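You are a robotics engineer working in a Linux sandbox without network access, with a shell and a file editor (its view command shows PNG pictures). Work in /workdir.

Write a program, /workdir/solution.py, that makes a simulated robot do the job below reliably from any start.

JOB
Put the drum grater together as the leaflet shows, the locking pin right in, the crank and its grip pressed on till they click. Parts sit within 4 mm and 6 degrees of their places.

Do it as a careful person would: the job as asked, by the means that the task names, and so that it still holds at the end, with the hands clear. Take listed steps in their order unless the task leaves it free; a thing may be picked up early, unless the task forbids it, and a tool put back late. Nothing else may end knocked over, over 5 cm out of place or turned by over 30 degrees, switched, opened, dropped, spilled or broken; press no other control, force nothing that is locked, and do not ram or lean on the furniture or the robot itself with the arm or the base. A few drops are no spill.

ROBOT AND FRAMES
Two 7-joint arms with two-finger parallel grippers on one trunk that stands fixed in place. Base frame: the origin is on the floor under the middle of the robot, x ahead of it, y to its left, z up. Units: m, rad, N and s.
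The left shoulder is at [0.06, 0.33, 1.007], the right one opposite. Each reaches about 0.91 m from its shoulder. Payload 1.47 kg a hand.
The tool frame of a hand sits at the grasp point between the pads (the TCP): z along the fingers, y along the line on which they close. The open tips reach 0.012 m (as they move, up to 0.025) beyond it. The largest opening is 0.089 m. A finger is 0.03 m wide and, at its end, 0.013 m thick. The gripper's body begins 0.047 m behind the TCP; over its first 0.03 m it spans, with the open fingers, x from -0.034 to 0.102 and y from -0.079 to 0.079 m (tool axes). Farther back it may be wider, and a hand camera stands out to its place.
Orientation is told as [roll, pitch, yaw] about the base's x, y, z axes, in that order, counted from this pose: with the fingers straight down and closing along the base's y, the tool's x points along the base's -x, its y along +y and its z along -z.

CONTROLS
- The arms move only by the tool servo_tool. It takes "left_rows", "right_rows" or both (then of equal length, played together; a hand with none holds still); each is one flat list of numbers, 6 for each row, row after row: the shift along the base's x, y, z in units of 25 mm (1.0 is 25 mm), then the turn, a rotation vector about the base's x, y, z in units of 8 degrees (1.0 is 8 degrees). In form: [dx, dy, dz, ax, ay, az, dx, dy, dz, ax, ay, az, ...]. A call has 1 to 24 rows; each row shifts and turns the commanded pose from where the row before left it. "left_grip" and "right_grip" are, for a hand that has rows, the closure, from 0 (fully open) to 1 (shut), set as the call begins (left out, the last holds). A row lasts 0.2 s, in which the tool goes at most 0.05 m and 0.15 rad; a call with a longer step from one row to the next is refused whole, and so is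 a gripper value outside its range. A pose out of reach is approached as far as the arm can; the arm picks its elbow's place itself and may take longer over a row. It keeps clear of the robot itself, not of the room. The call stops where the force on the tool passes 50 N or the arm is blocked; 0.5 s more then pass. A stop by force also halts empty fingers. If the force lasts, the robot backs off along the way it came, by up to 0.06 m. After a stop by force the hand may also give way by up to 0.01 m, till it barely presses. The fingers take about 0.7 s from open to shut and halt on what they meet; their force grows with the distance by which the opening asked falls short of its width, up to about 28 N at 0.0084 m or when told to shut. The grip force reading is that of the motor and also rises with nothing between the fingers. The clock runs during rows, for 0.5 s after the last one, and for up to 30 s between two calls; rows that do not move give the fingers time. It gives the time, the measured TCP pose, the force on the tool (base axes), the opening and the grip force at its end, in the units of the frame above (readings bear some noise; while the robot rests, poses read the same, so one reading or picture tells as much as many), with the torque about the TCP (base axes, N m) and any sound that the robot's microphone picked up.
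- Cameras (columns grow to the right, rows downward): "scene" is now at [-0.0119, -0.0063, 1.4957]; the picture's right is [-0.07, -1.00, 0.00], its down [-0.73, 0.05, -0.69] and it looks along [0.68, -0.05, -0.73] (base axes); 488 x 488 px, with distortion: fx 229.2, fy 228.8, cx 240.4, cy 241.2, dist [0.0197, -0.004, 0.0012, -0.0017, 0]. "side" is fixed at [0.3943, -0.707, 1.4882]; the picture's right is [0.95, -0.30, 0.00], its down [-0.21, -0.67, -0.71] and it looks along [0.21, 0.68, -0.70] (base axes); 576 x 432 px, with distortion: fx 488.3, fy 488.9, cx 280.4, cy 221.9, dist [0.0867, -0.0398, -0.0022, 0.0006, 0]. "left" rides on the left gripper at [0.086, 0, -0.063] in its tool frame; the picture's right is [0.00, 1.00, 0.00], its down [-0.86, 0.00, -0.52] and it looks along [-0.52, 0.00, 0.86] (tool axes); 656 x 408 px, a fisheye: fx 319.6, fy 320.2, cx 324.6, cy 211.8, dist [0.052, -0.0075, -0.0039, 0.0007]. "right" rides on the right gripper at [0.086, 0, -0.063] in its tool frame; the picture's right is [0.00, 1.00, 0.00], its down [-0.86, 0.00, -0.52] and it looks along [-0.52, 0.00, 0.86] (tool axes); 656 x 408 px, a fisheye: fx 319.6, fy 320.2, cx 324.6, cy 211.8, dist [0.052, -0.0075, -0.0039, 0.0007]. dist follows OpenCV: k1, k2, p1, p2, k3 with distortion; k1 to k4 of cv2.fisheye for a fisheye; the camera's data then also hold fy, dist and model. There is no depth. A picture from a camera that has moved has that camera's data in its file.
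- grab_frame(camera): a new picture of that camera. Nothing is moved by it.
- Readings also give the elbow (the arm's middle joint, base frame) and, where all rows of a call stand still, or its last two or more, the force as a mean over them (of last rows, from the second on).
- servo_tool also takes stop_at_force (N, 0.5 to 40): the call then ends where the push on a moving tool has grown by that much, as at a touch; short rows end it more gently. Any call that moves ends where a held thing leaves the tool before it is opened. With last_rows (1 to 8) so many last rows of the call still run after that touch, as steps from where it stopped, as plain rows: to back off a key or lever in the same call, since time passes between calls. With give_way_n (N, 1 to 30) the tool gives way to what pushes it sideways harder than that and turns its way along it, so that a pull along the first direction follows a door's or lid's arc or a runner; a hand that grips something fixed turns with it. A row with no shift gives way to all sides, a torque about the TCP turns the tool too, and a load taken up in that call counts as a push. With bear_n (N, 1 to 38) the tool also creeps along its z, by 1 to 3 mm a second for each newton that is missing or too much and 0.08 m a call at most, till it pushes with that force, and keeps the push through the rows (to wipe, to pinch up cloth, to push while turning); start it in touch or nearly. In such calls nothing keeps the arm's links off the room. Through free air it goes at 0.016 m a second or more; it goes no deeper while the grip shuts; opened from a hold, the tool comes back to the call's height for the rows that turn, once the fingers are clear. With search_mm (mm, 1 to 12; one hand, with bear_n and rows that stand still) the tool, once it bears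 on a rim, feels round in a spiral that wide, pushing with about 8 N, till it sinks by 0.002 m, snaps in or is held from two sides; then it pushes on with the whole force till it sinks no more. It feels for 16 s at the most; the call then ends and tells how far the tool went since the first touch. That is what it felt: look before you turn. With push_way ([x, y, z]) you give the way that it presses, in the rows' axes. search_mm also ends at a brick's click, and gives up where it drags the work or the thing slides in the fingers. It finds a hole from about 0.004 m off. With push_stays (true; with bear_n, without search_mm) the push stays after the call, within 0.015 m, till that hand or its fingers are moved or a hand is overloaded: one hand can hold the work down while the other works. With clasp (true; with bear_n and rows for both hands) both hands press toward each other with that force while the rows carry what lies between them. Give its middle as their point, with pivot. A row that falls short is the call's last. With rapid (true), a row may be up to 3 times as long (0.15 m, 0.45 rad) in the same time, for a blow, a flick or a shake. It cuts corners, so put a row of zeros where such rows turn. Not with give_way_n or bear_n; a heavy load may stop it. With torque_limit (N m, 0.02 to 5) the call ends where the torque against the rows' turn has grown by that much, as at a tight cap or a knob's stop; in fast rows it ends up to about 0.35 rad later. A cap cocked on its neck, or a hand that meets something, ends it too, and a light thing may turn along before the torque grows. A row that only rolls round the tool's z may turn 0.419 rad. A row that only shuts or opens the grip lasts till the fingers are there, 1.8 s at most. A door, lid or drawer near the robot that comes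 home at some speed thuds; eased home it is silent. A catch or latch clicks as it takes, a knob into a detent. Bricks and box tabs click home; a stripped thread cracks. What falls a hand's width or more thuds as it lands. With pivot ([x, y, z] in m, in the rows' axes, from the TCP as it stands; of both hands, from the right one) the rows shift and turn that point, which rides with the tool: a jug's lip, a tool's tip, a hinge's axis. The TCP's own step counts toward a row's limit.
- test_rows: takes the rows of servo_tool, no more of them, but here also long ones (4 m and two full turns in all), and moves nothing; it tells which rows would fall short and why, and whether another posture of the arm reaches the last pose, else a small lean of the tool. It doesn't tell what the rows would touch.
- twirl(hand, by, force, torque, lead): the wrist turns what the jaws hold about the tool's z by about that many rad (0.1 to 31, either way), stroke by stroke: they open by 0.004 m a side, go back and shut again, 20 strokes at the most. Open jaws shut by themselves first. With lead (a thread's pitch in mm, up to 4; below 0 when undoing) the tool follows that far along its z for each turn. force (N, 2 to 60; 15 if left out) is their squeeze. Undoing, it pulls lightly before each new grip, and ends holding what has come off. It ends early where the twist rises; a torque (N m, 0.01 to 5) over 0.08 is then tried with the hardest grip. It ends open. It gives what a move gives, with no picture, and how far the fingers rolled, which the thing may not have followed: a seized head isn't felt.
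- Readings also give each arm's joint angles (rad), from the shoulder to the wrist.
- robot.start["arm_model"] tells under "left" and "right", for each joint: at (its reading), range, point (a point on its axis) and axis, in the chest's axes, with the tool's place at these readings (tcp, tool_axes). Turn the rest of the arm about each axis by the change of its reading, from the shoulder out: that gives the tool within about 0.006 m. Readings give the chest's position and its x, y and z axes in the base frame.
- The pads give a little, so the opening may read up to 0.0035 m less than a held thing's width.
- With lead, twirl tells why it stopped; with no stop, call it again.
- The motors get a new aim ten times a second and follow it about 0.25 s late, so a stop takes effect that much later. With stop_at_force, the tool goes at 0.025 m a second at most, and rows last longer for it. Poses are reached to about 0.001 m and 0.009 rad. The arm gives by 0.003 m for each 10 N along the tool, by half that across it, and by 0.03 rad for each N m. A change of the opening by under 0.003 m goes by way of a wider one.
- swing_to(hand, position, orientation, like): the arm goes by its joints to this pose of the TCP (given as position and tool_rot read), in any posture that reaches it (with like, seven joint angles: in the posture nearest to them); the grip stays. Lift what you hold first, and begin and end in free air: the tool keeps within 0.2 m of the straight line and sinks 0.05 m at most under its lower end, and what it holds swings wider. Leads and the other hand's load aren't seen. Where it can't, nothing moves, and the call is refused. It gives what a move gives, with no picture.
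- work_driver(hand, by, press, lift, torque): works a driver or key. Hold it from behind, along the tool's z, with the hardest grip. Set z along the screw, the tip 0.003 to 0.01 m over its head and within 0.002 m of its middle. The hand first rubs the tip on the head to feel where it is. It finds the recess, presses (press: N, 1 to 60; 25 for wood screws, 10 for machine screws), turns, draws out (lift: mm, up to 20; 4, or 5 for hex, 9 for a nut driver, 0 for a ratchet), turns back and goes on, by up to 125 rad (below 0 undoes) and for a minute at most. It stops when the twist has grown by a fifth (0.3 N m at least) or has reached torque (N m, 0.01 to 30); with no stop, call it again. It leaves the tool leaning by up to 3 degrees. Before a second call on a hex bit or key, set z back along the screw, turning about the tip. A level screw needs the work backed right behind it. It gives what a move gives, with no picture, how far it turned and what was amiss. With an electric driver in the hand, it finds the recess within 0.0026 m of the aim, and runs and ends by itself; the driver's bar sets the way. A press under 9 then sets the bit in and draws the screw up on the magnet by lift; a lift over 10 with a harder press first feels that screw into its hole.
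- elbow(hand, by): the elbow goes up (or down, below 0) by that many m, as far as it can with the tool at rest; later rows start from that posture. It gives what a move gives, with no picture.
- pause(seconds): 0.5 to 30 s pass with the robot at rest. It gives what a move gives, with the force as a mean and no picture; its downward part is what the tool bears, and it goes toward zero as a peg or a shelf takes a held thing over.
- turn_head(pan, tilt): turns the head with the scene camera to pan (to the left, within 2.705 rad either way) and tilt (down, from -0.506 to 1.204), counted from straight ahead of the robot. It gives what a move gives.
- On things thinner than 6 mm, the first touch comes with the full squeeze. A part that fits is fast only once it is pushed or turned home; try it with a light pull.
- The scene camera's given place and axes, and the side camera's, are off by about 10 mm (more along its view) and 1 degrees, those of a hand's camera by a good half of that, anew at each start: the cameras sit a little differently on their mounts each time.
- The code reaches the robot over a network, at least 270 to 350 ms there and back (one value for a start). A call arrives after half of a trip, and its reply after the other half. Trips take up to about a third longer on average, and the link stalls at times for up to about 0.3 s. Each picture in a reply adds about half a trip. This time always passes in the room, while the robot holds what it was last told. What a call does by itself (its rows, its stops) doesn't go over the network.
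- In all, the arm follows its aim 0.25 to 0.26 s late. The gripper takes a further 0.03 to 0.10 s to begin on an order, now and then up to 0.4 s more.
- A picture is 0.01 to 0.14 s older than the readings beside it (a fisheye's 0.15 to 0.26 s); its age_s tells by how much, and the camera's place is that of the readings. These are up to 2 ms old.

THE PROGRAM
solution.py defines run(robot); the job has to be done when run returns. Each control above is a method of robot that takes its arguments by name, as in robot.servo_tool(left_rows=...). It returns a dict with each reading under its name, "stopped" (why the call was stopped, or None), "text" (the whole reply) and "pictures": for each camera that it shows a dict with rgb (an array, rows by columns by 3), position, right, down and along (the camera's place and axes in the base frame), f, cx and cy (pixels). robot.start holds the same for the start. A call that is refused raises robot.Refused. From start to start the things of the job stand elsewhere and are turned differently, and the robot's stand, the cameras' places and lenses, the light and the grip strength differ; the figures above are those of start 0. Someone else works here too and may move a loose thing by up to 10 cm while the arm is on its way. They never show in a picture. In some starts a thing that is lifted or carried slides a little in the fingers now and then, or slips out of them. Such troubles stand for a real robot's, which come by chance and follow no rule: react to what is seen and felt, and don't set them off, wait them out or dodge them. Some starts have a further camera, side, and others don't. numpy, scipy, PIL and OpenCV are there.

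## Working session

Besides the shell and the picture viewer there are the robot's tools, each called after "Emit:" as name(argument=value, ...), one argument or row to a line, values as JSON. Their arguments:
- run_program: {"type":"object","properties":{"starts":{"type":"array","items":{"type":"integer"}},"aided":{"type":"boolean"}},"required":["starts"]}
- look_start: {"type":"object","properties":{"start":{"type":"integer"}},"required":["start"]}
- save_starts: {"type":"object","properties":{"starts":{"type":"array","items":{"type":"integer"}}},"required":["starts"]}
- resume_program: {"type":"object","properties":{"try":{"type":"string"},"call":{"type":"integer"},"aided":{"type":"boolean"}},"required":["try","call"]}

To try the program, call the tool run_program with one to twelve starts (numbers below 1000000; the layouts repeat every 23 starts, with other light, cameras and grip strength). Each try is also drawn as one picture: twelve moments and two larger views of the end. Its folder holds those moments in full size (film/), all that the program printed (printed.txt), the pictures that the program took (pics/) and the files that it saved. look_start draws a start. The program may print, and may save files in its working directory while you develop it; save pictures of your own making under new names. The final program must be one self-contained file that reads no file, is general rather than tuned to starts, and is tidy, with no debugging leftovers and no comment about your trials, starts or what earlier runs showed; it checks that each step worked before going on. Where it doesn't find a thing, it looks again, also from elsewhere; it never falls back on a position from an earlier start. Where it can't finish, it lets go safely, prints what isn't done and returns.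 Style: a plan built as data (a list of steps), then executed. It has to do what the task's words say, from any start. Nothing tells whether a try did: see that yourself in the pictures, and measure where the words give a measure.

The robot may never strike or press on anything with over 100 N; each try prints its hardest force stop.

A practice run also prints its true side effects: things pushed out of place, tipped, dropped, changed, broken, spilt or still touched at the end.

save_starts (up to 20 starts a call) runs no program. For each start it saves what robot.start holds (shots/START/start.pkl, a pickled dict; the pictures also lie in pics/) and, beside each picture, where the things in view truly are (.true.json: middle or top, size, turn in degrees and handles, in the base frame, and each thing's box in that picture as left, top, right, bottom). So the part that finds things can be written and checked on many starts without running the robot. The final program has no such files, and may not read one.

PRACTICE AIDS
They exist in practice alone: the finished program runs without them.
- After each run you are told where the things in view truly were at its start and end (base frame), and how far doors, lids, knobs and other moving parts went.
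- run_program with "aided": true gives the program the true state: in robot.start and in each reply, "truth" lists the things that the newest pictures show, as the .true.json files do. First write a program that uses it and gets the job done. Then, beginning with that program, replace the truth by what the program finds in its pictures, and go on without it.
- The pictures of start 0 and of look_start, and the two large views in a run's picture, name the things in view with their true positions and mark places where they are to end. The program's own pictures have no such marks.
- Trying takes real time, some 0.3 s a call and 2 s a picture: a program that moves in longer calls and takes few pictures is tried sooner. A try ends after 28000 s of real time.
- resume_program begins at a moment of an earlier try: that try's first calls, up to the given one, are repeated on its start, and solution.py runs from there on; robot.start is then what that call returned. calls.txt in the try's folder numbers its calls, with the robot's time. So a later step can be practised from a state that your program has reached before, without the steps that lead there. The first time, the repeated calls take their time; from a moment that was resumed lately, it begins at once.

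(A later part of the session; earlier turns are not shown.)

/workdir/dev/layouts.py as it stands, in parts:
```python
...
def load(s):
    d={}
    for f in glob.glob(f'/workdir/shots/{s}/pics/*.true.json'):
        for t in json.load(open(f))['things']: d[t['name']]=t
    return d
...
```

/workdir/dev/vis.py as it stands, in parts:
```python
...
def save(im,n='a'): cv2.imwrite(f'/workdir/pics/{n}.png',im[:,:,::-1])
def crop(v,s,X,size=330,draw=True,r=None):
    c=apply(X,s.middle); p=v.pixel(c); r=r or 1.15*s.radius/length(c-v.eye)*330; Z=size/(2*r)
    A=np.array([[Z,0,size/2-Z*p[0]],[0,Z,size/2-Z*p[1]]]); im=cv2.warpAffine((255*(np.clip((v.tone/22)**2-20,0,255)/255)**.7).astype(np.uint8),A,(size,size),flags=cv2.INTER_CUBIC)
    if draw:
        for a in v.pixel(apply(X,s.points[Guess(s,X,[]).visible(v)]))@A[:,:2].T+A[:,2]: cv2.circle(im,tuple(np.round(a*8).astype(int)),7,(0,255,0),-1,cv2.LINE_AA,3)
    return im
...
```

Emit:
run_program(
  starts=[111,112,113,114,115],
)

```text
start 111: the program ran to its end; ended at 742 s after 366 calls; force stops 0; side effects: none; picture: runs/039_start111/film.png
truly, at the start (base frame, m): grater foot middle [0.601, -0.088, 0.762], turned -102.0 degrees; catch tub middle [0.745, 0.263, 0.769], turned -173.0 degrees; grater column middle [0.476, -0.088, 0.788], turned 4.0 degrees; grater housing middle [0.785, -0.34, 0.804], turned -75.0 degrees; locking pin middle [0.588, 0.107, 0.752], turned -80.0 degrees; grater drum middle [0.651, 0.199, 0.767], turned 98.0 degrees; feed hopper middle [0.797, -0.161, 0.757], turned -2.0 degrees; food pusher middle [0.626, -0.268, 0.781], turned -148.0 degrees; grater crank middle [0.57, -0.403, 0.756], turned 0.0 degrees; crank grip middle [0.548, -0.5, 0.756],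 turned 95.0 degrees; crank tray middle [0.663, -0.441, 0.746], turned -90.0 degrees; drum tray middle [0.666, 0.196, 0.746], turned -80.0 degrees
truly, at the end (base frame, m): grater foot middle [0.601, -0.088, 0.762], turned -102.0 degrees; catch tub middle [0.613, -0.031, 0.781], turned -103.0 degrees; grater column middle [0.595, -0.112, 0.804], turned 78.0 degrees; grater housing middle [0.596, -0.111, 0.88], turned -102.0 degrees; locking pin middle [0.58, -0.109, 0.835], turned -102.0 degrees; grater drum middle [0.597, -0.11, 0.885], turned 168.0 degrees; feed hopper middle [0.596, -0.112, 0.944], turned 78.0 degrees; food pusher middle [0.594, -0.111, 0.949], turned -102.0 degrees; grater crank middle [0.582, -0.179, 0.854], turned 173.0 degrees; crank grip middle [0.577, -0.199, 0.823], turned -12.0 degrees; crank tray middle [0.663, -0.441, 0.746], turned -90.0 degrees; drum tray middle [0.666, 0.196, 0.746], turned -80.0 degrees; processor work bowl middle [0.1, 0.61, 0.961], turned -90.0 degrees
The grater is put together.

start 112: the program ran to its end; ended at 880 s after 431 calls; force stops 0; side effects: none; picture: runs/039_start112/film.png
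truly, at the start (base frame, m): grater foot middle [0.646, 0.032, 0.762], turned 110.0 degrees; catch tub middle [0.783, 0.295, 0.769], turned -12.0 degrees; grater column middle [0.565, 0.305, 0.792], turned 15.0 degrees; grater housing middle [0.79, -0.194, 0.804], turned -133.0 degrees; locking pin middle [0.573, 0.249, 0.752], turned -79.0 degrees; grater drum middle [0.633, 0.343, 0.767], turned 82.0 degrees; feed hopper middle [0.643, -0.435, 0.757], turned 86.0 degrees; food pusher middle [0.742, -0.316, 0.785], turned 150.0 degrees; grater crank middle [0.56, -0.235, 0.756], turned -1.0 degrees; crank grip middle [0.537, -0.332, 0.756], turned 97.0 degrees; crank tray middle [0.653, -0.274, 0.746], turned -91.0 degrees
truly, at the end (base frame, m): grater foot middle [0.562, 0.016, 0.762], turned -95.0 degrees; catch tub middle [0.567, 0.074, 0.781], turned 85.0 degrees; grater column middle [0.56, -0.008, 0.804], turned -95.0 degrees; grater housing middle [0.561, -0.008, 0.88], turned -95.0 degrees; locking pin middle [0.544, -0.007, 0.835], turned -96.0 degrees; grater drum middle [0.561, -0.006, 0.885], turned 175.0 degrees; feed hopper middle [0.56, -0.008, 0.944], turned 84.0 degrees; food pusher middle [0.562, -0.008, 0.949], turned 174.0 degrees; grater crank middle [0.554, -0.077, 0.854], turned -110.0 degrees; crank grip middle [0.553, -0.097, 0.823], turned -5.0 degrees; drum tray middle [0.65, 0.339, 0.746], turned -78.0 degrees; crank tray middle [0.652, -0.274, 0.746], turned -91.0 degrees
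The grater is put together.

start 113: the program ran to its end; ended at 864 s after 407 calls; force stops 0; side effects: none; picture: runs/039_start113/film.png
truly, at the start (base frame, m): grater foot middle [0.543, -0.004, 0.762], turned 119.0 degrees; catch tub middle [0.704, 0.339, 0.769], turned 153.0 degrees; grater column middle [0.474, 0.308, 0.792], turned -145.0 degrees; grater housing middle [0.705, 0.0, 0.8], turned 79.0 degrees; locking pin middle [0.511, 0.229, 0.752], turned -98.0 degrees; grater drum middle [0.599, 0.298, 0.767], turned 46.0 degrees; feed hopper middle [0.647, -0.353, 0.761], turned -134.0 degrees; food pusher middle [0.549, -0.433, 0.785], turned 127.0 degrees; grater crank middle [0.494, -0.304, 0.756], turned 6.0 degrees; crank grip middle [0.484, -0.402, 0.756], turned 94.0 degrees; drum tray middle [0.613, 0.29, 0.746], turned -98.0 degrees; crank tray middle [0.592, -0.331, 0.746], turned -84.0 degrees
truly, at the end (base frame, m): grater foot middle [0.534, -0.004, 0.762], turned -95.0 degrees; catch tub middle [0.541, 0.054, 0.781], turned 85.0 degrees; grater column middle [0.532, -0.028, 0.804], turned -95.0 degrees; grater housing middle [0.533, -0.028, 0.88], turned -95.0 degrees; locking pin middle [0.517, -0.026, 0.835], turned -97.0 degrees; grater drum middle [0.533, -0.026, 0.885], turned 175.0 degrees; feed hopper middle [0.533, -0.028, 0.944], turned -95.0 degrees; food pusher middle [0.532, -0.029, 0.949], turned 175.0 degrees; grater crank middle [0.526, -0.097, 0.854], turned -174.0 degrees; crank grip middle [0.524, -0.117, 0.823], turned -6.0 degrees; crank tray middle [0.591, -0.331, 0.746], turned -84.0 degrees; drum tray middle [0.613, 0.29, 0.746], turned -98.0 degrees
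The grater is put together.

start 114: the program ran to its end; ended at 947 s after 439 calls; force stops 0; side effects: none; picture: runs/039_start114/film.png
truly, at the start (base frame, m): grater foot middle [0.768, -0.069, 0.762], turned 21.0 degrees; catch tub middle [0.744, 0.24, 0.769], turned 57.0 degrees; grater column middle [0.578, -0.015, 0.788], turned -162.0 degrees; grater housing middle [0.517, -0.153, 0.8], turned 10.0 degrees; locking pin middle [0.57, 0.106, 0.752], turned -88.0 degrees; grater drum middle [0.644, 0.19, 0.767], turned 90.0 degrees; feed hopper middle [0.722, -0.231, 0.757], turned 174.0 degrees; food pusher middle [0.678, -0.485, 0.785], turned -79.0 degrees; grater crank middle [0.547, -0.439, 0.756], turned 11.0 degrees; crank grip middle [0.546, -0.538, 0.756], turned 100.0 degrees; drum tray middle [0.659, 0.185, 0.746], turned -88.0 degrees; crank tray middle [0.647, -0.457, 0.746], turned -79.0 degrees
truly, at the end (base frame, m): grater foot middle [0.557, -0.076, 0.762], turned -87.0 degrees; catch tub middle [0.554, -0.019, 0.781], turned 93.0 degrees; grater column middle [0.558, -0.101, 0.804], turned -87.0 degrees; grater housing middle [0.558, -0.1, 0.88], turned -87.0 degrees; locking pin middle [0.542, -0.102, 0.835], turned -86.0 degrees; grater drum middle [0.558, -0.098, 0.885], turned -177.0 degrees; feed hopper middle [0.558, -0.101, 0.944], turned -86.0 degrees; food pusher middle [0.559, -0.101, 0.949], turned 4.0 degrees; grater crank middle [0.561, -0.169, 0.854], turned -173.0 degrees; crank grip middle [0.561, -0.19, 0.823], turned -177.0 degrees; crank tray middle [0.646, -0.457, 0.746], turned -79.0 degrees; drum tray middle [0.66, 0.185, 0.746], turned -88.0 degrees; processor work bowl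 middle [0.1, 0.61, 0.961], turned -90.0 degrees
The grater is put together.

start 115: the program ran to its end; ended at 862 s after 410 calls; force stops 0; side effects: none; picture: runs/039_start115/film.png
truly, at the start (base frame, m): grater foot middle [0.693, -0.039, 0.762], turned 167.0 degrees; catch tub middle [0.842, 0.344, 0.769], turned 4.0 degrees; grater column middle [0.527, -0.045, 0.788], turned 9.0 degrees; grater housing middle [0.872, 0.075, 0.8], turned 72.0 degrees; locking pin middle [0.621, 0.226, 0.752], turned -85.0 degrees; grater drum middle [0.691, 0.313, 0.767], turned 96.0 degrees; feed hopper middle [0.784, -0.294, 0.761], turned -68.0 degrees; food pusher middle [0.722, -0.416, 0.785], turned -79.0 degrees; grater crank middle [0.641, -0.292, 0.756], turned -13.0 degrees; crank grip middle [0.598, -0.381, 0.756], turned 76.0 degrees; drum tray middle [0.706, 0.309, 0.746], turned -85.0 degrees
truly, at the end (base frame, m): grater foot middle [0.627, 0.01, 0.762], turned -93.0 degrees; catch tub middle [0.63, 0.068, 0.781], turned -93.0 degrees; grater column middle [0.626, -0.015, 0.804], turned 87.0 degrees; grater housing middle [0.627, -0.014, 0.88], turned -93.0 degrees; locking pin middle [0.611, -0.014, 0.835], turned -93.0 degrees; grater drum middle [0.627, -0.013, 0.885], turned 177.0 degrees; feed hopper middle [0.627, -0.015, 0.944], turned 87.0 degrees; food pusher middle [0.627, -0.015, 0.949], turned -2.0 degrees; grater crank middle [0.623, -0.084, 0.854], turned -126.0 degrees; crank grip middle [0.622, -0.104, 0.823], turned -3.0 degrees; drum tray middle [0.707, 0.309, 0.746], turned -84.0 degrees; crank tray middle [0.724, -0.35, 0.746], turned -103.0 degrees; processor work bowl middle [0.15, 0.71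, 0.961], turned -90.0 degrees
The grater is put together.
```

```bash
cd /workdir; cat dev/endchk.py; ls runs/039_start111; cat <<'E' | python dev/endchk.py
111;601 -88 762 -102;613 -31 781;595 -112 804;596 -111 880;580 -109 835;597 -110 885;596 -112 944;594 -111 949;582 -179 854;577 -199 823
112;562 16 762 -95;567 74 781;560 -8 804;561 -8 880;544 -7 835;561 -6 885;560 -8 944;562 -8 949;554 -77 854;553 -97 823
113;534 -4 762 -95;541 54 781;532 -28 804;533 -28 880;517 -26 835;533 -26 885;533 -28 944;532 -29 949;526 -97 854;524 -117 823
114;557 -76 762 -87;554 -19 781;558 -101 804;558 -100 880;542 -102 835;558 -98 885;558 -101 944;559 -101 949;561 -169 854;561 -190 823
115;627 10 762 -93;630 68 781;626 -15 804;627 -14 880;611 -14 835;627 -13 885;627 -15 944;627 -15 949;623 -84 854;622 -104 823
E
for s in 111 112 113 114 115; do echo $s $(grep -ci "click\|snap" runs/039_start$s/calls.txt) $(grep -ci "thud\|fell\|clatter" runs/039_start$s/calls.txt); done; head -c 700 runs/039_start111/calls.txt
```

```text
"""stdin: per line: start; then x y z(mm) yaw for foot,tub,column,housing,pin,drum,hopper,pusher,crank,grip separated by ';'"""
import sys,numpy as np
N='tub column housing pin drum hopper pusher crank grip'.split()
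H=dict(tub=(-58,0,781),column=(24,0,804),housing=(24,0,880),pin=(24,-15,835.5),drum=(23,0,885.5),hopper=(24,0,944),pusher=(24,0,949),crank=(94,0,854.3),grip=(114.5,0,823.3))
for l in sys.stdin:
    if not l.strip(): continue
    s,*r=l.split(';'); r=[np.array(x.split(),float) for x in r]; f=r[0]; a=np.radians(f[3]); R=np.array([[np.cos(a),np.sin(a)],[-np.sin(a),np.cos(a)]])
    o=[]
    for n,p in zip(N,r[1:]):
        e=np.r_[R@(p[:2]-f[:2]),p[2]]-H[n]; y=(p[3]-f[3]+45)%90-45 if len(p)>3 else 0
        o.append(f'{n} {np.linalg.norm(e):.1f}mm/{abs(y):.0f}°')
    print(s,', '.join(o))
calls.txt
film
film.png
pics
printed.txt
solution.py
111 tub 0.3mm/0°, column 1.1mm/0°, housing 0.5mm/0°, pin 1.6mm/0°, drum 1.1mm/0°, hopper 0.5mm/0°, pusher 2.1mm/0°, crank 1.1mm/0°, grip 1.1mm/0°
112 tub 0.2mm/0°, column 0.1mm/0°, housing 1.1mm/0°, pin 1.2mm/0°, drum 1.4mm/0°, hopper 0.1mm/0°, pusher 2.1mm/0°, crank 0.7mm/0°, grip 1.5mm/0°
113 tub 2.0mm/0°, column 0.1mm/0°, housing 1.1mm/0°, pin 0.8mm/0°, drum 1.4mm/0°, hopper 1.1mm/0°, pusher 1.1mm/0°, crank 0.7mm/0°, grip 1.1mm/0°
114 tub 0.9mm/0°, column 1.1mm/0°, housing 0.3mm/0°, pin 1.9mm/0°, drum 1.1mm/0°, hopper 1.1mm/0°, pusher 1.3mm/0°, crank 1.3mm/0°, grip 2.0mm/0°
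115 tub 0.1mm/0°, column 1.1mm/0°, housing 1.3mm/0°, pin 1.0mm/0°, drum 1.3mm/0°, hopper 1.6mm/0°, pusher 1.6mm/0°, crank 1.0mm/0°, grip 1.1mm/0°
111 0 0
112 0 0
113 0 0
114 0 0
115 0 0
1 1.4 s elbow
2 1.8 s test_rows
3 3.4 s elbow
4 3.8 s test_rows
5 8.0 s servo_tool
6 9.3 s pause
7 9.6 s grab_frame
8 10.2 s grab_frame
9 11.6 s elbow
10 11.9 s test_rows
11 12.2 s test_rows
12 15.2 s servo_tool
13 16.5 s pause
14 16.8 s grab_frame
15 17.5 s grab_frame
16 19.1 s elbow
17 19.5 s test_rows
18 19.8 s test_rows
19 22.4 s servo_tool
20 23.7 s pause
21 24.0 s grab_frame
22 24.6 s grab_frame
23 25.9 s elbow
24 26.2 s test_rows
25 27.4 s elbow
26 27.7 s test_rows
27 30.1 s servo_tool
28 31.4 s pause
29 31.7 s grab_frame
30 32.3 s grab_frame
31 63.6 s elbow
32 64.3 s test_rows
33 69.7 s servo_tool
34 71.0 s pause
35 71.3 s grab_frame
36 76.1 s elbow
37 76.7 s test_rows
38 80.7 s serv
```

View /workdir/runs/039_start114/film.png

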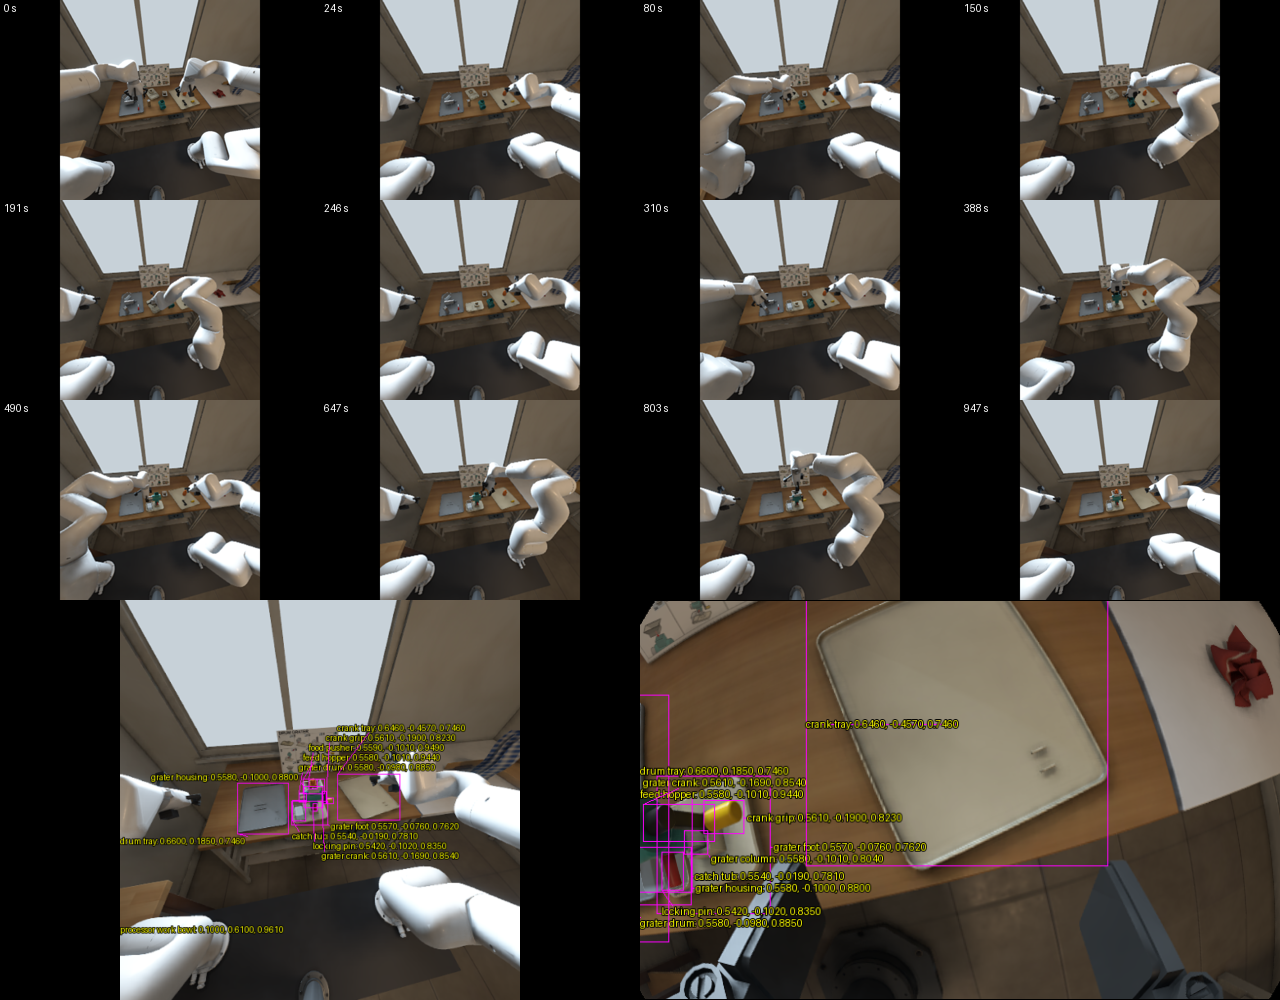

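Emit:
run_program(
  starts=[116,117,118,119,120],
)

```text
start 116: the program ran to its end; ended at 1077 s after 535 calls; force stops 0; side effects: none; picture: runs/040_start116/film.png
truly, at the start (base frame, m): grater foot middle [0.626, -0.083, 0.762], turned 85.0 degrees; catch tub middle [0.847, 0.262, 0.769], turned -2.0 degrees; grater column middle [0.649, 0.372, 0.788], turned -101.0 degrees; grater housing middle [0.854, -0.061, 0.8], turned -34.0 degrees; locking pin middle [0.658, 0.146, 0.752], turned -98.0 degrees; grater drum middle [0.745, 0.216, 0.767], turned 80.0 degrees; feed hopper middle [0.757, -0.359, 0.761], turned 83.0 degrees; food pusher middle [0.85, -0.359, 0.785], turned -21.0 degrees; grater crank middle [0.639, -0.409, 0.756], turned 5.0 degrees; crank grip middle [0.627, -0.508, 0.756], turned 96.0 degrees; drum tray middle [0.759, 0.209, 0.746], turned -97.0 degrees
truly, at the end (base frame, m): grater foot middle [0.638, -0.054, 0.762], turned -88.0 degrees; catch tub middle [0.636, 0.003, 0.781], turned 92.0 degrees; grater column middle [0.638, -0.079, 0.804], turned -88.0 degrees; grater housing middle [0.639, -0.078, 0.88], turned -88.0 degrees; locking pin middle [0.622, -0.079, 0.835], turned -88.0 degrees; grater drum middle [0.639, -0.076, 0.885], turned -178.0 degrees; feed hopper middle [0.638, -0.078, 0.944], turned 92.0 degrees; food pusher middle [0.639, -0.078, 0.949], turned 2.0 degrees; grater crank middle [0.64, -0.147, 0.854], turned -171.0 degrees; crank grip middle [0.64, -0.168, 0.823], turned 2.0 degrees; processor work bowl middle [0.2, 0.61, 0.961], turned -90.0 degrees; crank tray middle [0.736, -0.438, 0.746], turned -85.0 degrees; drum tray middle [0.76, 0.209, 0.746], turned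 -98.0 degrees
Setback with the crank: the crank would not go in
The grater is put together.

start 117: the program ran to its end; ended at 782 s after 362 calls; force stops 0; side effects: none; picture: runs/040_start117/film.png
truly, at the start (base frame, m): grater foot middle [0.641, -0.062, 0.762], turned 74.0 degrees; catch tub middle [0.727, 0.29, 0.769], turned -176.0 degrees; grater column middle [0.583, 0.273, 0.792], turned -102.0 degrees; grater housing middle [0.818, -0.033, 0.8], turned -120.0 degrees; locking pin middle [0.553, 0.205, 0.752], turned -98.0 degrees; grater drum middle [0.641, 0.274, 0.767], turned 60.0 degrees; feed hopper middle [0.678, -0.276, 0.761], turned 174.0 degrees; food pusher middle [0.78, -0.418, 0.785], turned -11.0 degrees; grater crank middle [0.549, -0.333, 0.756], turned -1.0 degrees; crank grip middle [0.528, -0.43, 0.756], turned 90.0 degrees; crank tray middle [0.643, -0.371, 0.746], turned -91.0 degrees; drum tray middle [0.655, 0.266, 0.746], turned -98.0 degrees
truly, at the end (base frame, m): grater foot middle [0.569, -0.033, 0.762], turned -84.0 degrees; catch tub middle [0.563, 0.025, 0.781], turned 96.0 degrees; grater column middle [0.572, -0.057, 0.804], turned -84.0 degrees; grater housing middle [0.572, -0.056, 0.88], turned -85.0 degrees; locking pin middle [0.556, -0.058, 0.835], turned -85.0 degrees; grater drum middle [0.572, -0.055, 0.885], turned -175.0 degrees; feed hopper middle [0.572, -0.057, 0.944], turned -85.0 degrees; food pusher middle [0.571, -0.057, 0.949], turned 6.0 degrees; grater crank middle [0.578, -0.126, 0.854], turned -136.0 degrees; crank grip middle [0.58, -0.146, 0.823], turned 5.0 degrees; crank tray middle [0.643, -0.371, 0.746], turned -91.0 degrees; drum tray middle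 [0.656, 0.266, 0.746], turned -98.0 degrees
The grater is put together.

start 118: the program ran to its end; ended at 776 s after 367 calls; force stops 0; side effects: none; picture: runs/040_start118/film.png
truly, at the start (base frame, m): grater foot middle [0.703, -0.081, 0.762], turned -37.0 degrees; catch tub middle [0.742, 0.234, 0.769], turned -51.0 degrees; grater column middle [0.488, 0.023, 0.788], turned -42.0 degrees; grater housing middle [0.767, -0.542, 0.8], turned 71.0 degrees; locking pin middle [0.548, 0.192, 0.752], turned -97.0 degrees; grater drum middle [0.634, 0.263, 0.767], turned 82.0 degrees; feed hopper middle [0.739, -0.293, 0.761], turned 129.0 degrees; food pusher middle [0.496, -0.148, 0.781], turned -70.0 degrees; grater crank middle [0.557, -0.362, 0.756], turned 6.0 degrees; crank grip middle [0.546, -0.461, 0.756], turned 95.0 degrees
truly, at the end (base frame, m): grater foot middle [0.604, -0.033, 0.762], turned -87.0 degrees; catch tub middle [0.601, 0.024, 0.781], turned -87.0 degrees; grater column middle [0.606, -0.058, 0.804], turned -87.0 degrees; grater housing middle [0.606, -0.057, 0.88], turned -87.0 degrees; locking pin middle [0.59, -0.058, 0.835], turned -87.0 degrees; grater drum middle [0.606, -0.055, 0.885], turned -177.0 degrees; feed hopper middle [0.606, -0.058, 0.944], turned 93.0 degrees; food pusher middle [0.605, -0.057, 0.949], turned -88.0 degrees; grater crank middle [0.61, -0.126, 0.854], turned -17.0 degrees; crank grip middle [0.612, -0.147, 0.823], turned -177.0 degrees; crank tray middle [0.655, -0.389, 0.746], turned -84.0 degrees; drum tray middle [0.648, 0.255, 0.746], turned -97.0 degrees
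The grater is put together.

start 119: the program ran to its end; ended at 808 s after 384 calls; force stops 0; side effects: none; picture: runs/040_start119/film.png
truly, at the start (base frame, m): grater foot middle [0.627, -0.129, 0.762], turned -83.0 degrees; catch tub middle [0.788, 0.0, 0.765], turned 154.0 degrees; grater column middle [0.491, 0.181, 0.792], turned 171.0 degrees; grater housing middle [0.784, -0.141, 0.8], turned 162.0 degrees; locking pin middle [0.54, 0.137, 0.752], turned -96.0 degrees; grater drum middle [0.625, 0.209, 0.767], turned 53.0 degrees; feed hopper middle [0.681, -0.407, 0.761], turned 173.0 degrees; food pusher middle [0.742, -0.507, 0.785], turned -10.0 degrees; grater crank middle [0.554, -0.363, 0.756], turned -5.0 degrees; crank grip middle [0.525, -0.458, 0.756], turned 85.0 degrees; crank tray middle [0.645, -0.408, 0.746], turned -95.0 degrees; drum tray middle [0.639, 0.202, 0.746], turned -96.0 degrees
truly, at the end (base frame, m): grater foot middle [0.567, -0.079, 0.762], turned -92.0 degrees; catch tub middle [0.569, -0.022, 0.781], turned 88.0 degrees; grater column middle [0.565, -0.104, 0.804], turned 88.0 degrees; grater housing middle [0.566, -0.103, 0.88], turned -93.0 degrees; locking pin middle [0.55, -0.103, 0.835], turned -93.0 degrees; grater drum middle [0.566, -0.101, 0.885], turned 177.0 degrees; feed hopper middle [0.566, -0.104, 0.944], turned -93.0 degrees; food pusher middle [0.565, -0.103, 0.949], turned -3.0 degrees; grater crank middle [0.562, -0.172, 0.854], turned -147.0 degrees; crank grip middle [0.561, -0.193, 0.823], turned -3.0 degrees; crank tray middle [0.645, -0.408, 0.746], turned -95.0 degrees; drum tray middle [0.639, 0.202, 0.746], turned -96.0 degrees; processor work bowl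 middle [0.1, 0.61, 0.961], turned -90.0 degrees
The grater is put together.

start 120: the program ran to its end; ended at 766 s after 364 calls; force stops 0; side effects: none; picture: runs/040_start120/film.png
truly, at the start (base frame, m): grater foot middle [0.53, -0.045, 0.762], turned 118.0 degrees; catch tub middle [0.689, 0.229, 0.769], turned -169.0 degrees; grater column middle [0.803, 0.206, 0.788], turned 162.0 degrees; grater housing middle [0.716, -0.174, 0.8], turned 73.0 degrees; locking pin middle [0.491, 0.146, 0.752], turned -89.0 degrees; grater drum middle [0.567, 0.228, 0.767], turned 90.0 degrees; feed hopper middle [0.664, -0.406, 0.761], turned 6.0 degrees; food pusher middle [0.503, -0.531, 0.781], turned -128.0 degrees; grater crank middle [0.521, -0.297, 0.756], turned 1.0 degrees; crank grip middle [0.503, -0.395, 0.756], turned 90.0 degrees; crank tray middle [0.616, -0.332, 0.746], turned -89.0 degrees; drum tray middle [0.582, 0.223, 0.746], turned -89.0 degrees
truly, at the end (base frame, m): grater foot middle [0.519, -0.035, 0.762], turned -91.0 degrees; catch tub middle [0.52, 0.023, 0.781], turned 88.0 degrees; grater column middle [0.518, -0.06, 0.804], turned 89.0 degrees; grater housing middle [0.519, -0.059, 0.88], turned -91.0 degrees; locking pin middle [0.503, -0.059, 0.835], turned -92.0 degrees; grater drum middle [0.519, -0.058, 0.885], turned 178.0 degrees; feed hopper middle [0.519, -0.06, 0.944], turned 89.0 degrees; food pusher middle [0.519, -0.059, 0.949], turned -91.0 degrees; grater crank middle [0.517, -0.129, 0.854], turned -173.0 degrees; crank grip middle [0.516, -0.149, 0.823], turned -2.0 degrees; crank tray middle [0.616, -0.332, 0.746], turned -89.0 degrees; drum tray middle [0.582, 0.224, 0.746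], turned -89.0 degrees
The grater is put together.
```

```bash
cd /workdir; cat <<'E' | python dev/endchk.py
116;638 -54 762 -88;636 3 781 92;638 -79 804 -88;639 -78 880 -88;622 -79 835 -88;639 -76 885 -178;638 -78 944 92;639 -78 949 2;640 -147 854;640 -168 823 2
117;569 -33 762 -84;563 25 781 96;572 -57 804 -84;572 -56 880 -85;556 -58 835 -85;572 -55 885 -175;572 -57 944 -85;571 -57 949 6;578 -126 854;580 -146 823 5
118;604 -33 762 -87;601 24 781 -87;606 -58 804 -87;606 -57 880 -87;590 -58 835 -87;606 -55 885 -177;606 -58 944 93;605 -57 949 -88;610 -126 854;612 -147 823 -177
119;567 -79 762 -92;569 -22 781 88;565 -104 804 88;566 -103 880 -93;550 -103 835 -93;566 -101 885 177;566 -104 944 -93;565 -103 949 -3;562 -172 854;561 -193 823 -3
120;519 -35 762 -91;520 23 781 88;518 -60 804 89;519 -59 880 -91;503 -59 835 -92;519 -58 885 178;519 -60 944 89;519 -59 949 -91;517 -129 854;516 -149 823 -2
E
ls runs/040_start116/pics | grep png | wc -l; ls runs/040_start116/pics | grep png | tr '\n' ' '; cat runs/040_start116/printed.txt; awk '{printf "%s:%s ", $1, substr($4,1,2)}' runs/040_start116/calls.txt | cut -c1-4000
```

```text
116 tub 1.0mm/0°, column 1.3mm/0°, housing 0.2mm/0°, pin 2.0mm/0°, drum 1.1mm/0°, hopper 0.8mm/0°, pusher 0.2mm/0°, crank 1.6mm/0°, grip 2.1mm/0°
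117 tub 0.3mm/0°, column 0.5mm/0°, housing 1.0mm/1°, pin 0.9mm/1°, drum 1.2mm/1°, hopper 0.5mm/1°, pusher 0.5mm/0°, crank 1.0mm/0°, grip 1.3mm/1°
118 tub 0.9mm/0°, column 1.3mm/0°, housing 0.7mm/0°, pin 0.6mm/0°, drum 1.3mm/0°, hopper 1.3mm/0°, pusher 0.3mm/1°, crank 1.4mm/0°, grip 2.1mm/0°
119 tub 1.0mm/0°, column 1.5mm/0°, housing 0.2mm/1°, pin 1.4mm/1°, drum 1.1mm/1°, hopper 1.0mm/1°, pusher 1.2mm/1°, crank 2.0mm/0°, grip 2.1mm/1°
120 tub 0.0mm/1°, column 1.2mm/0°, housing 0.4mm/0°, pin 0.8mm/1°, drum 0.6mm/1°, hopper 1.1mm/0°, pusher 0.4mm/0°, crank 0.5mm/0°, grip 1.2mm/1°
89
000_left.png 000_right.png 000_scene.png 000_side.png 007_left.png 008_right.png 014_left.png 015_right.png 021_left.png 022_right.png 028_left.png 029_right.png 036_right.png 043_right.png 054_right.png 064_left.png 068_left.png 075_left.png 078_left.png 091_right.png 095_right.png 102_right.png 108_right.png 117_left.png 121_left.png 129_left.png 139_left.png 147_right.png 150_right.png 157_right.png 163_right.png 173_left.png 176_left.png 184_left.png 194_left.png 200_left.png 203_left.png 211_left.png 220_left.png 233_right.png 237_right.png 253_left.png 258_right.png 261_right.png 273_right.png 285_right.png 321_left.png 322_right.png 329_left.png 330_right.png 336_left.png 337_right.png 345_left.png 346_right.png 353_left.png 354_right.png 368_right.png 371_right.png 379_right.png 386_right.png 389_right.png 406_left.png 411_right.png 414_right.png 417_right.png 434_right.png 438_right.png 443_right.png 446_right.png 454_right.png 463_right.png 471_left.png 488_right.png 498_right.png 501_right.png 508_right.png 517_right.png 521_right.png 524_right.png 531_right.png 536_right.png 541_right.png 549_right.png 554_right.png 559_right.png 567_left.png 571_left.png 579_right.png 583_right.png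 Setback with the crank: the crank would not go in
The grater is put together.
1:te 2:el 3:te 4:se 5:pa 6:gr 7:gr 8:te 9:te 10:se 11:pa 12:gr 13:gr 14:te 15:te 16:se 17:pa 18:gr 19:gr 20:te 21:te 22:se 23:pa 24:gr 25:gr 26:el 27:te 28:se 29:pa 30:gr 31:se 32:se 33:se 34:pa 35:gr 36:se 37:se 38:se 39:se 40:se 41:se 42:pa 43:gr 44:el 45:te 46:se 47:el 48:te 49:se 50:pa 51:gr 52:se 53:pa 54:gr 55:se 56:se 57:te 58:se 59:pa 60:gr 61:se 62:pa 63:gr 64:se 65:se 66:se 67:el 68:te 69:se 70:el 71:te 72:se 73:pa 74:gr 75:se 76:pa 77:gr 78:se 79:se 80:te 81:se 82:pa 83:gr 84:se 85:se 86:se 87:pa 88:gr 89:el 90:te 91:se 92:el 93:te 94:se 95:pa 96:gr 97:se 98:pa 99:gr 100:se 101:se 102:el 103:te 104:se 105:pa 106:gr 107:se 108:se 109:se 110:se 111:se 112:se 113:se 114:pa 115:gr 116:el 117:te 118:se 119:te 120:se 121:pa 122:gr 123:se 124:pa 125:gr 126:se 127:se 128:te 129:se 130:pa 131:gr 132:se 133:se 134:se 135:pa 136:gr 137:el 138:te 139:se 140:el 141:te 142:se 143:se 144:pa 145:gr 146:se 147:pa 148:gr 149:se 150:se 151:te 152:se 153:se 154:pa 155:gr 156:se 157:se 158:se 159:se 160:se 161:se 162:se 163:pa 164:gr 165:te 166:se 167:se 168:pa 169:gr 170:se 171:pa 172:gr 173:se 174:se 175:el 176:te 177:se 178:se 179:pa 180:gr 181:se 182:se 183:se 184:se 185:se 186:se 187:pa 188:gr 189:el 190:te 191:se 192:el 193:te 194:se 195:el 196:sw 197:te 198:se 199:pa 200:gr 201:se 202:pa 203:gr 204:se 205:se 206:el 207:te 208:se 209:el 210:sw 211:te 212:se 213:se 214:el 215:te 216:se 217:pa 218:gr 219:se 220:se 221:se 222:pa 223:gr 224:se 225:pa 226:gr 227:se 228:se 229:se 230:se 231:se 232:se 233:se 234:se 235:se 236:pa 237:gr 238:se 239:se 240:se 241:se 242:se 243:se 244:se 245:se 246:se 247:pa 248:gr 249:se 250:se 251:se 252:se 253:se 254:se 255:se 256:se 257:se 258:se 259:se 260:te 261:se 262:el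 263:te 264:se 265:el 266:sw 267:te 268:se 269:se 270:se 271:se 272:el 273:te 274:el 275:te 276:se 277:el 278:sw 279:te 280:se 281:pa 282:gr 283:gr 284:el 285:te 286:el 287:te 288:se 289:pa 290:gr 291:gr 292:te 293:el 294:te 295:se 296:pa 297:gr 298:gr 299:el 300:te 301:el 302:te 303:se 304:pa 305:gr 306:gr 307:el 308:te 309:el 310:te 311:se 312:pa 313:gr 314:gr 315:el 316:te 317:se 318:el 319:sw 320:te 321:se 322:el 323:te 324:se 325:se 326:pa 327:gr 328:se 329:pa 330:gr 331:se 332:se 333:el 334:te 335:se 336:pa 337:gr 338:se 339:se 340:se 341:te 342:se 343:pa 344:gr 345:se 346:pa 347:gr 348:se 349:se 350:el 351:te 352:se 353:se 354:se 355:el 356:te 357:se 358:el 359:sw 360:te 361:se 362:pa 363:gr 364:se 365:se 366:se 367:pa 368:gr 369:se 370:pa 371:gr 372:se 373:pa 374:gr 375:se 376:se 377:se 378:se 379:se 380:se 381:se 382:el 383:te 384:se 385:el 386:te 387:se 388:se 389:pa 390:gr 391:te 392:se 393:pa 394:gr 395:te 396:se 397:pa 398:gr 399:se 400:pa 401:gr 402:se 403:se 404:el 405:te 406:se 407:se 408:pa 409:gr 410:se 411:se 412:se 413:se 414:se 415:se 416:se 417:pa 418:gr 419:te 420:se 421:el 422:te 423:se 424:pa 425:gr 426:se 427:se 428:se 429:se 430:se 431:se 432:se 433:se 434:se 435:te 436:se 437:el 438:te 439:se 440:se 441:pa 442:gr 443:se 444:se 445:se 446:se 447:se 448:te 449:se 450:pa 451:gr 452:se 453:pa 454:gr 455:se 456:se 457:el 458:te 459:se 460:pa 461:gr 462:se 463:se 464:se 465:se 466:se 467:se 468:pa 469:gr 470:te 471:se 472:pa 473:gr 474:se 475:pa 476:gr 477:se 478:se 479:el 480:te 481:se 482:pa 483:gr 484:se 485:se 486:se 487:pa 488:gr 489:te 490:se 491:se 492:pa 493:gr 494:se 495:se 496:se 497:se 498:se 499:pa 500:gr 501:el 502:te 503:se 504:pa 505:gr 506:el 507:te 508:se 509:pa 510:gr 511:el 512:te 513:se 514:el 515:te 516:se 517:pa 518:gr 519:te 520:se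 521:pa 522:gr 523:te 524:se 525:el 526:te 527:se 528:pa 529:gr 530:te 531:se 532:pa 533:gr 534:te 535:se 
```

View /workdir/runs/040_start116/film.png

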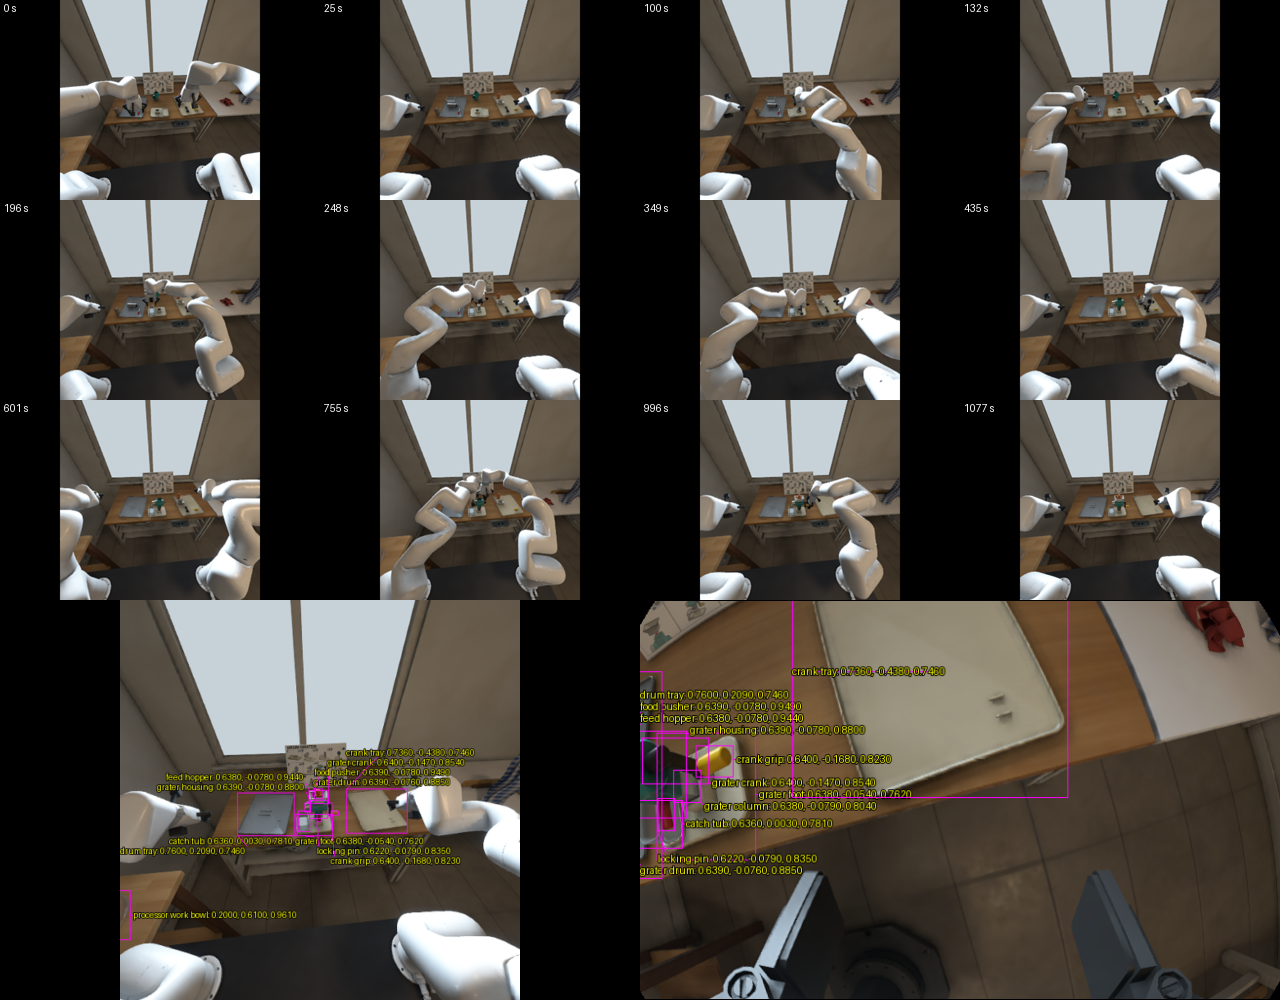

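```bash
cd /workdir; python - <<'E'
from PIL import Image
import json
d='runs/040_start116/pics/'
N=['237_right','258_right','261_right','273_right','285_right','411_right','414_right','417_right']
im=Image.new('RGB',(4*400,2*408*1))
for i,n in enumerate(N):
    a=Image.open(d+n+'.png').crop((190,120,470,408)).resize((400,408),Image.LANCZOS); im.paste(a,(400*(i%4),408*(i//4)))
    j=json.load(open(d+n+'.json')); print(n,[round(x*1e3,1) for x in j['position']],[round(x,3) for x in j['along']])
im.save('pics/a.png')
E
```

```text
237_right [748.1, -391.2, 813.2] [-0.723, -0.068, -0.688]
258_right [754.0, -177.6, 989.3] [-0.439, -0.016, -0.899]
261_right [740.7, -179.7, 998.7] [-0.321, -0.002, -0.947]
273_right [742.8, -180.2, 997.7] [-0.321, -0.005, -0.947]
285_right [739.9, -179.3, 999.0] [-0.321, -0.005, -0.947]
411_right [583.5, -183.7, 973.5] [0.584, 0.018, -0.811]
414_right [582.8, -183.5, 989.0] [0.565, 0.022, -0.825]
417_right [594.9, -183.0, 1000.1] [0.447, 0.01, -0.895]
```

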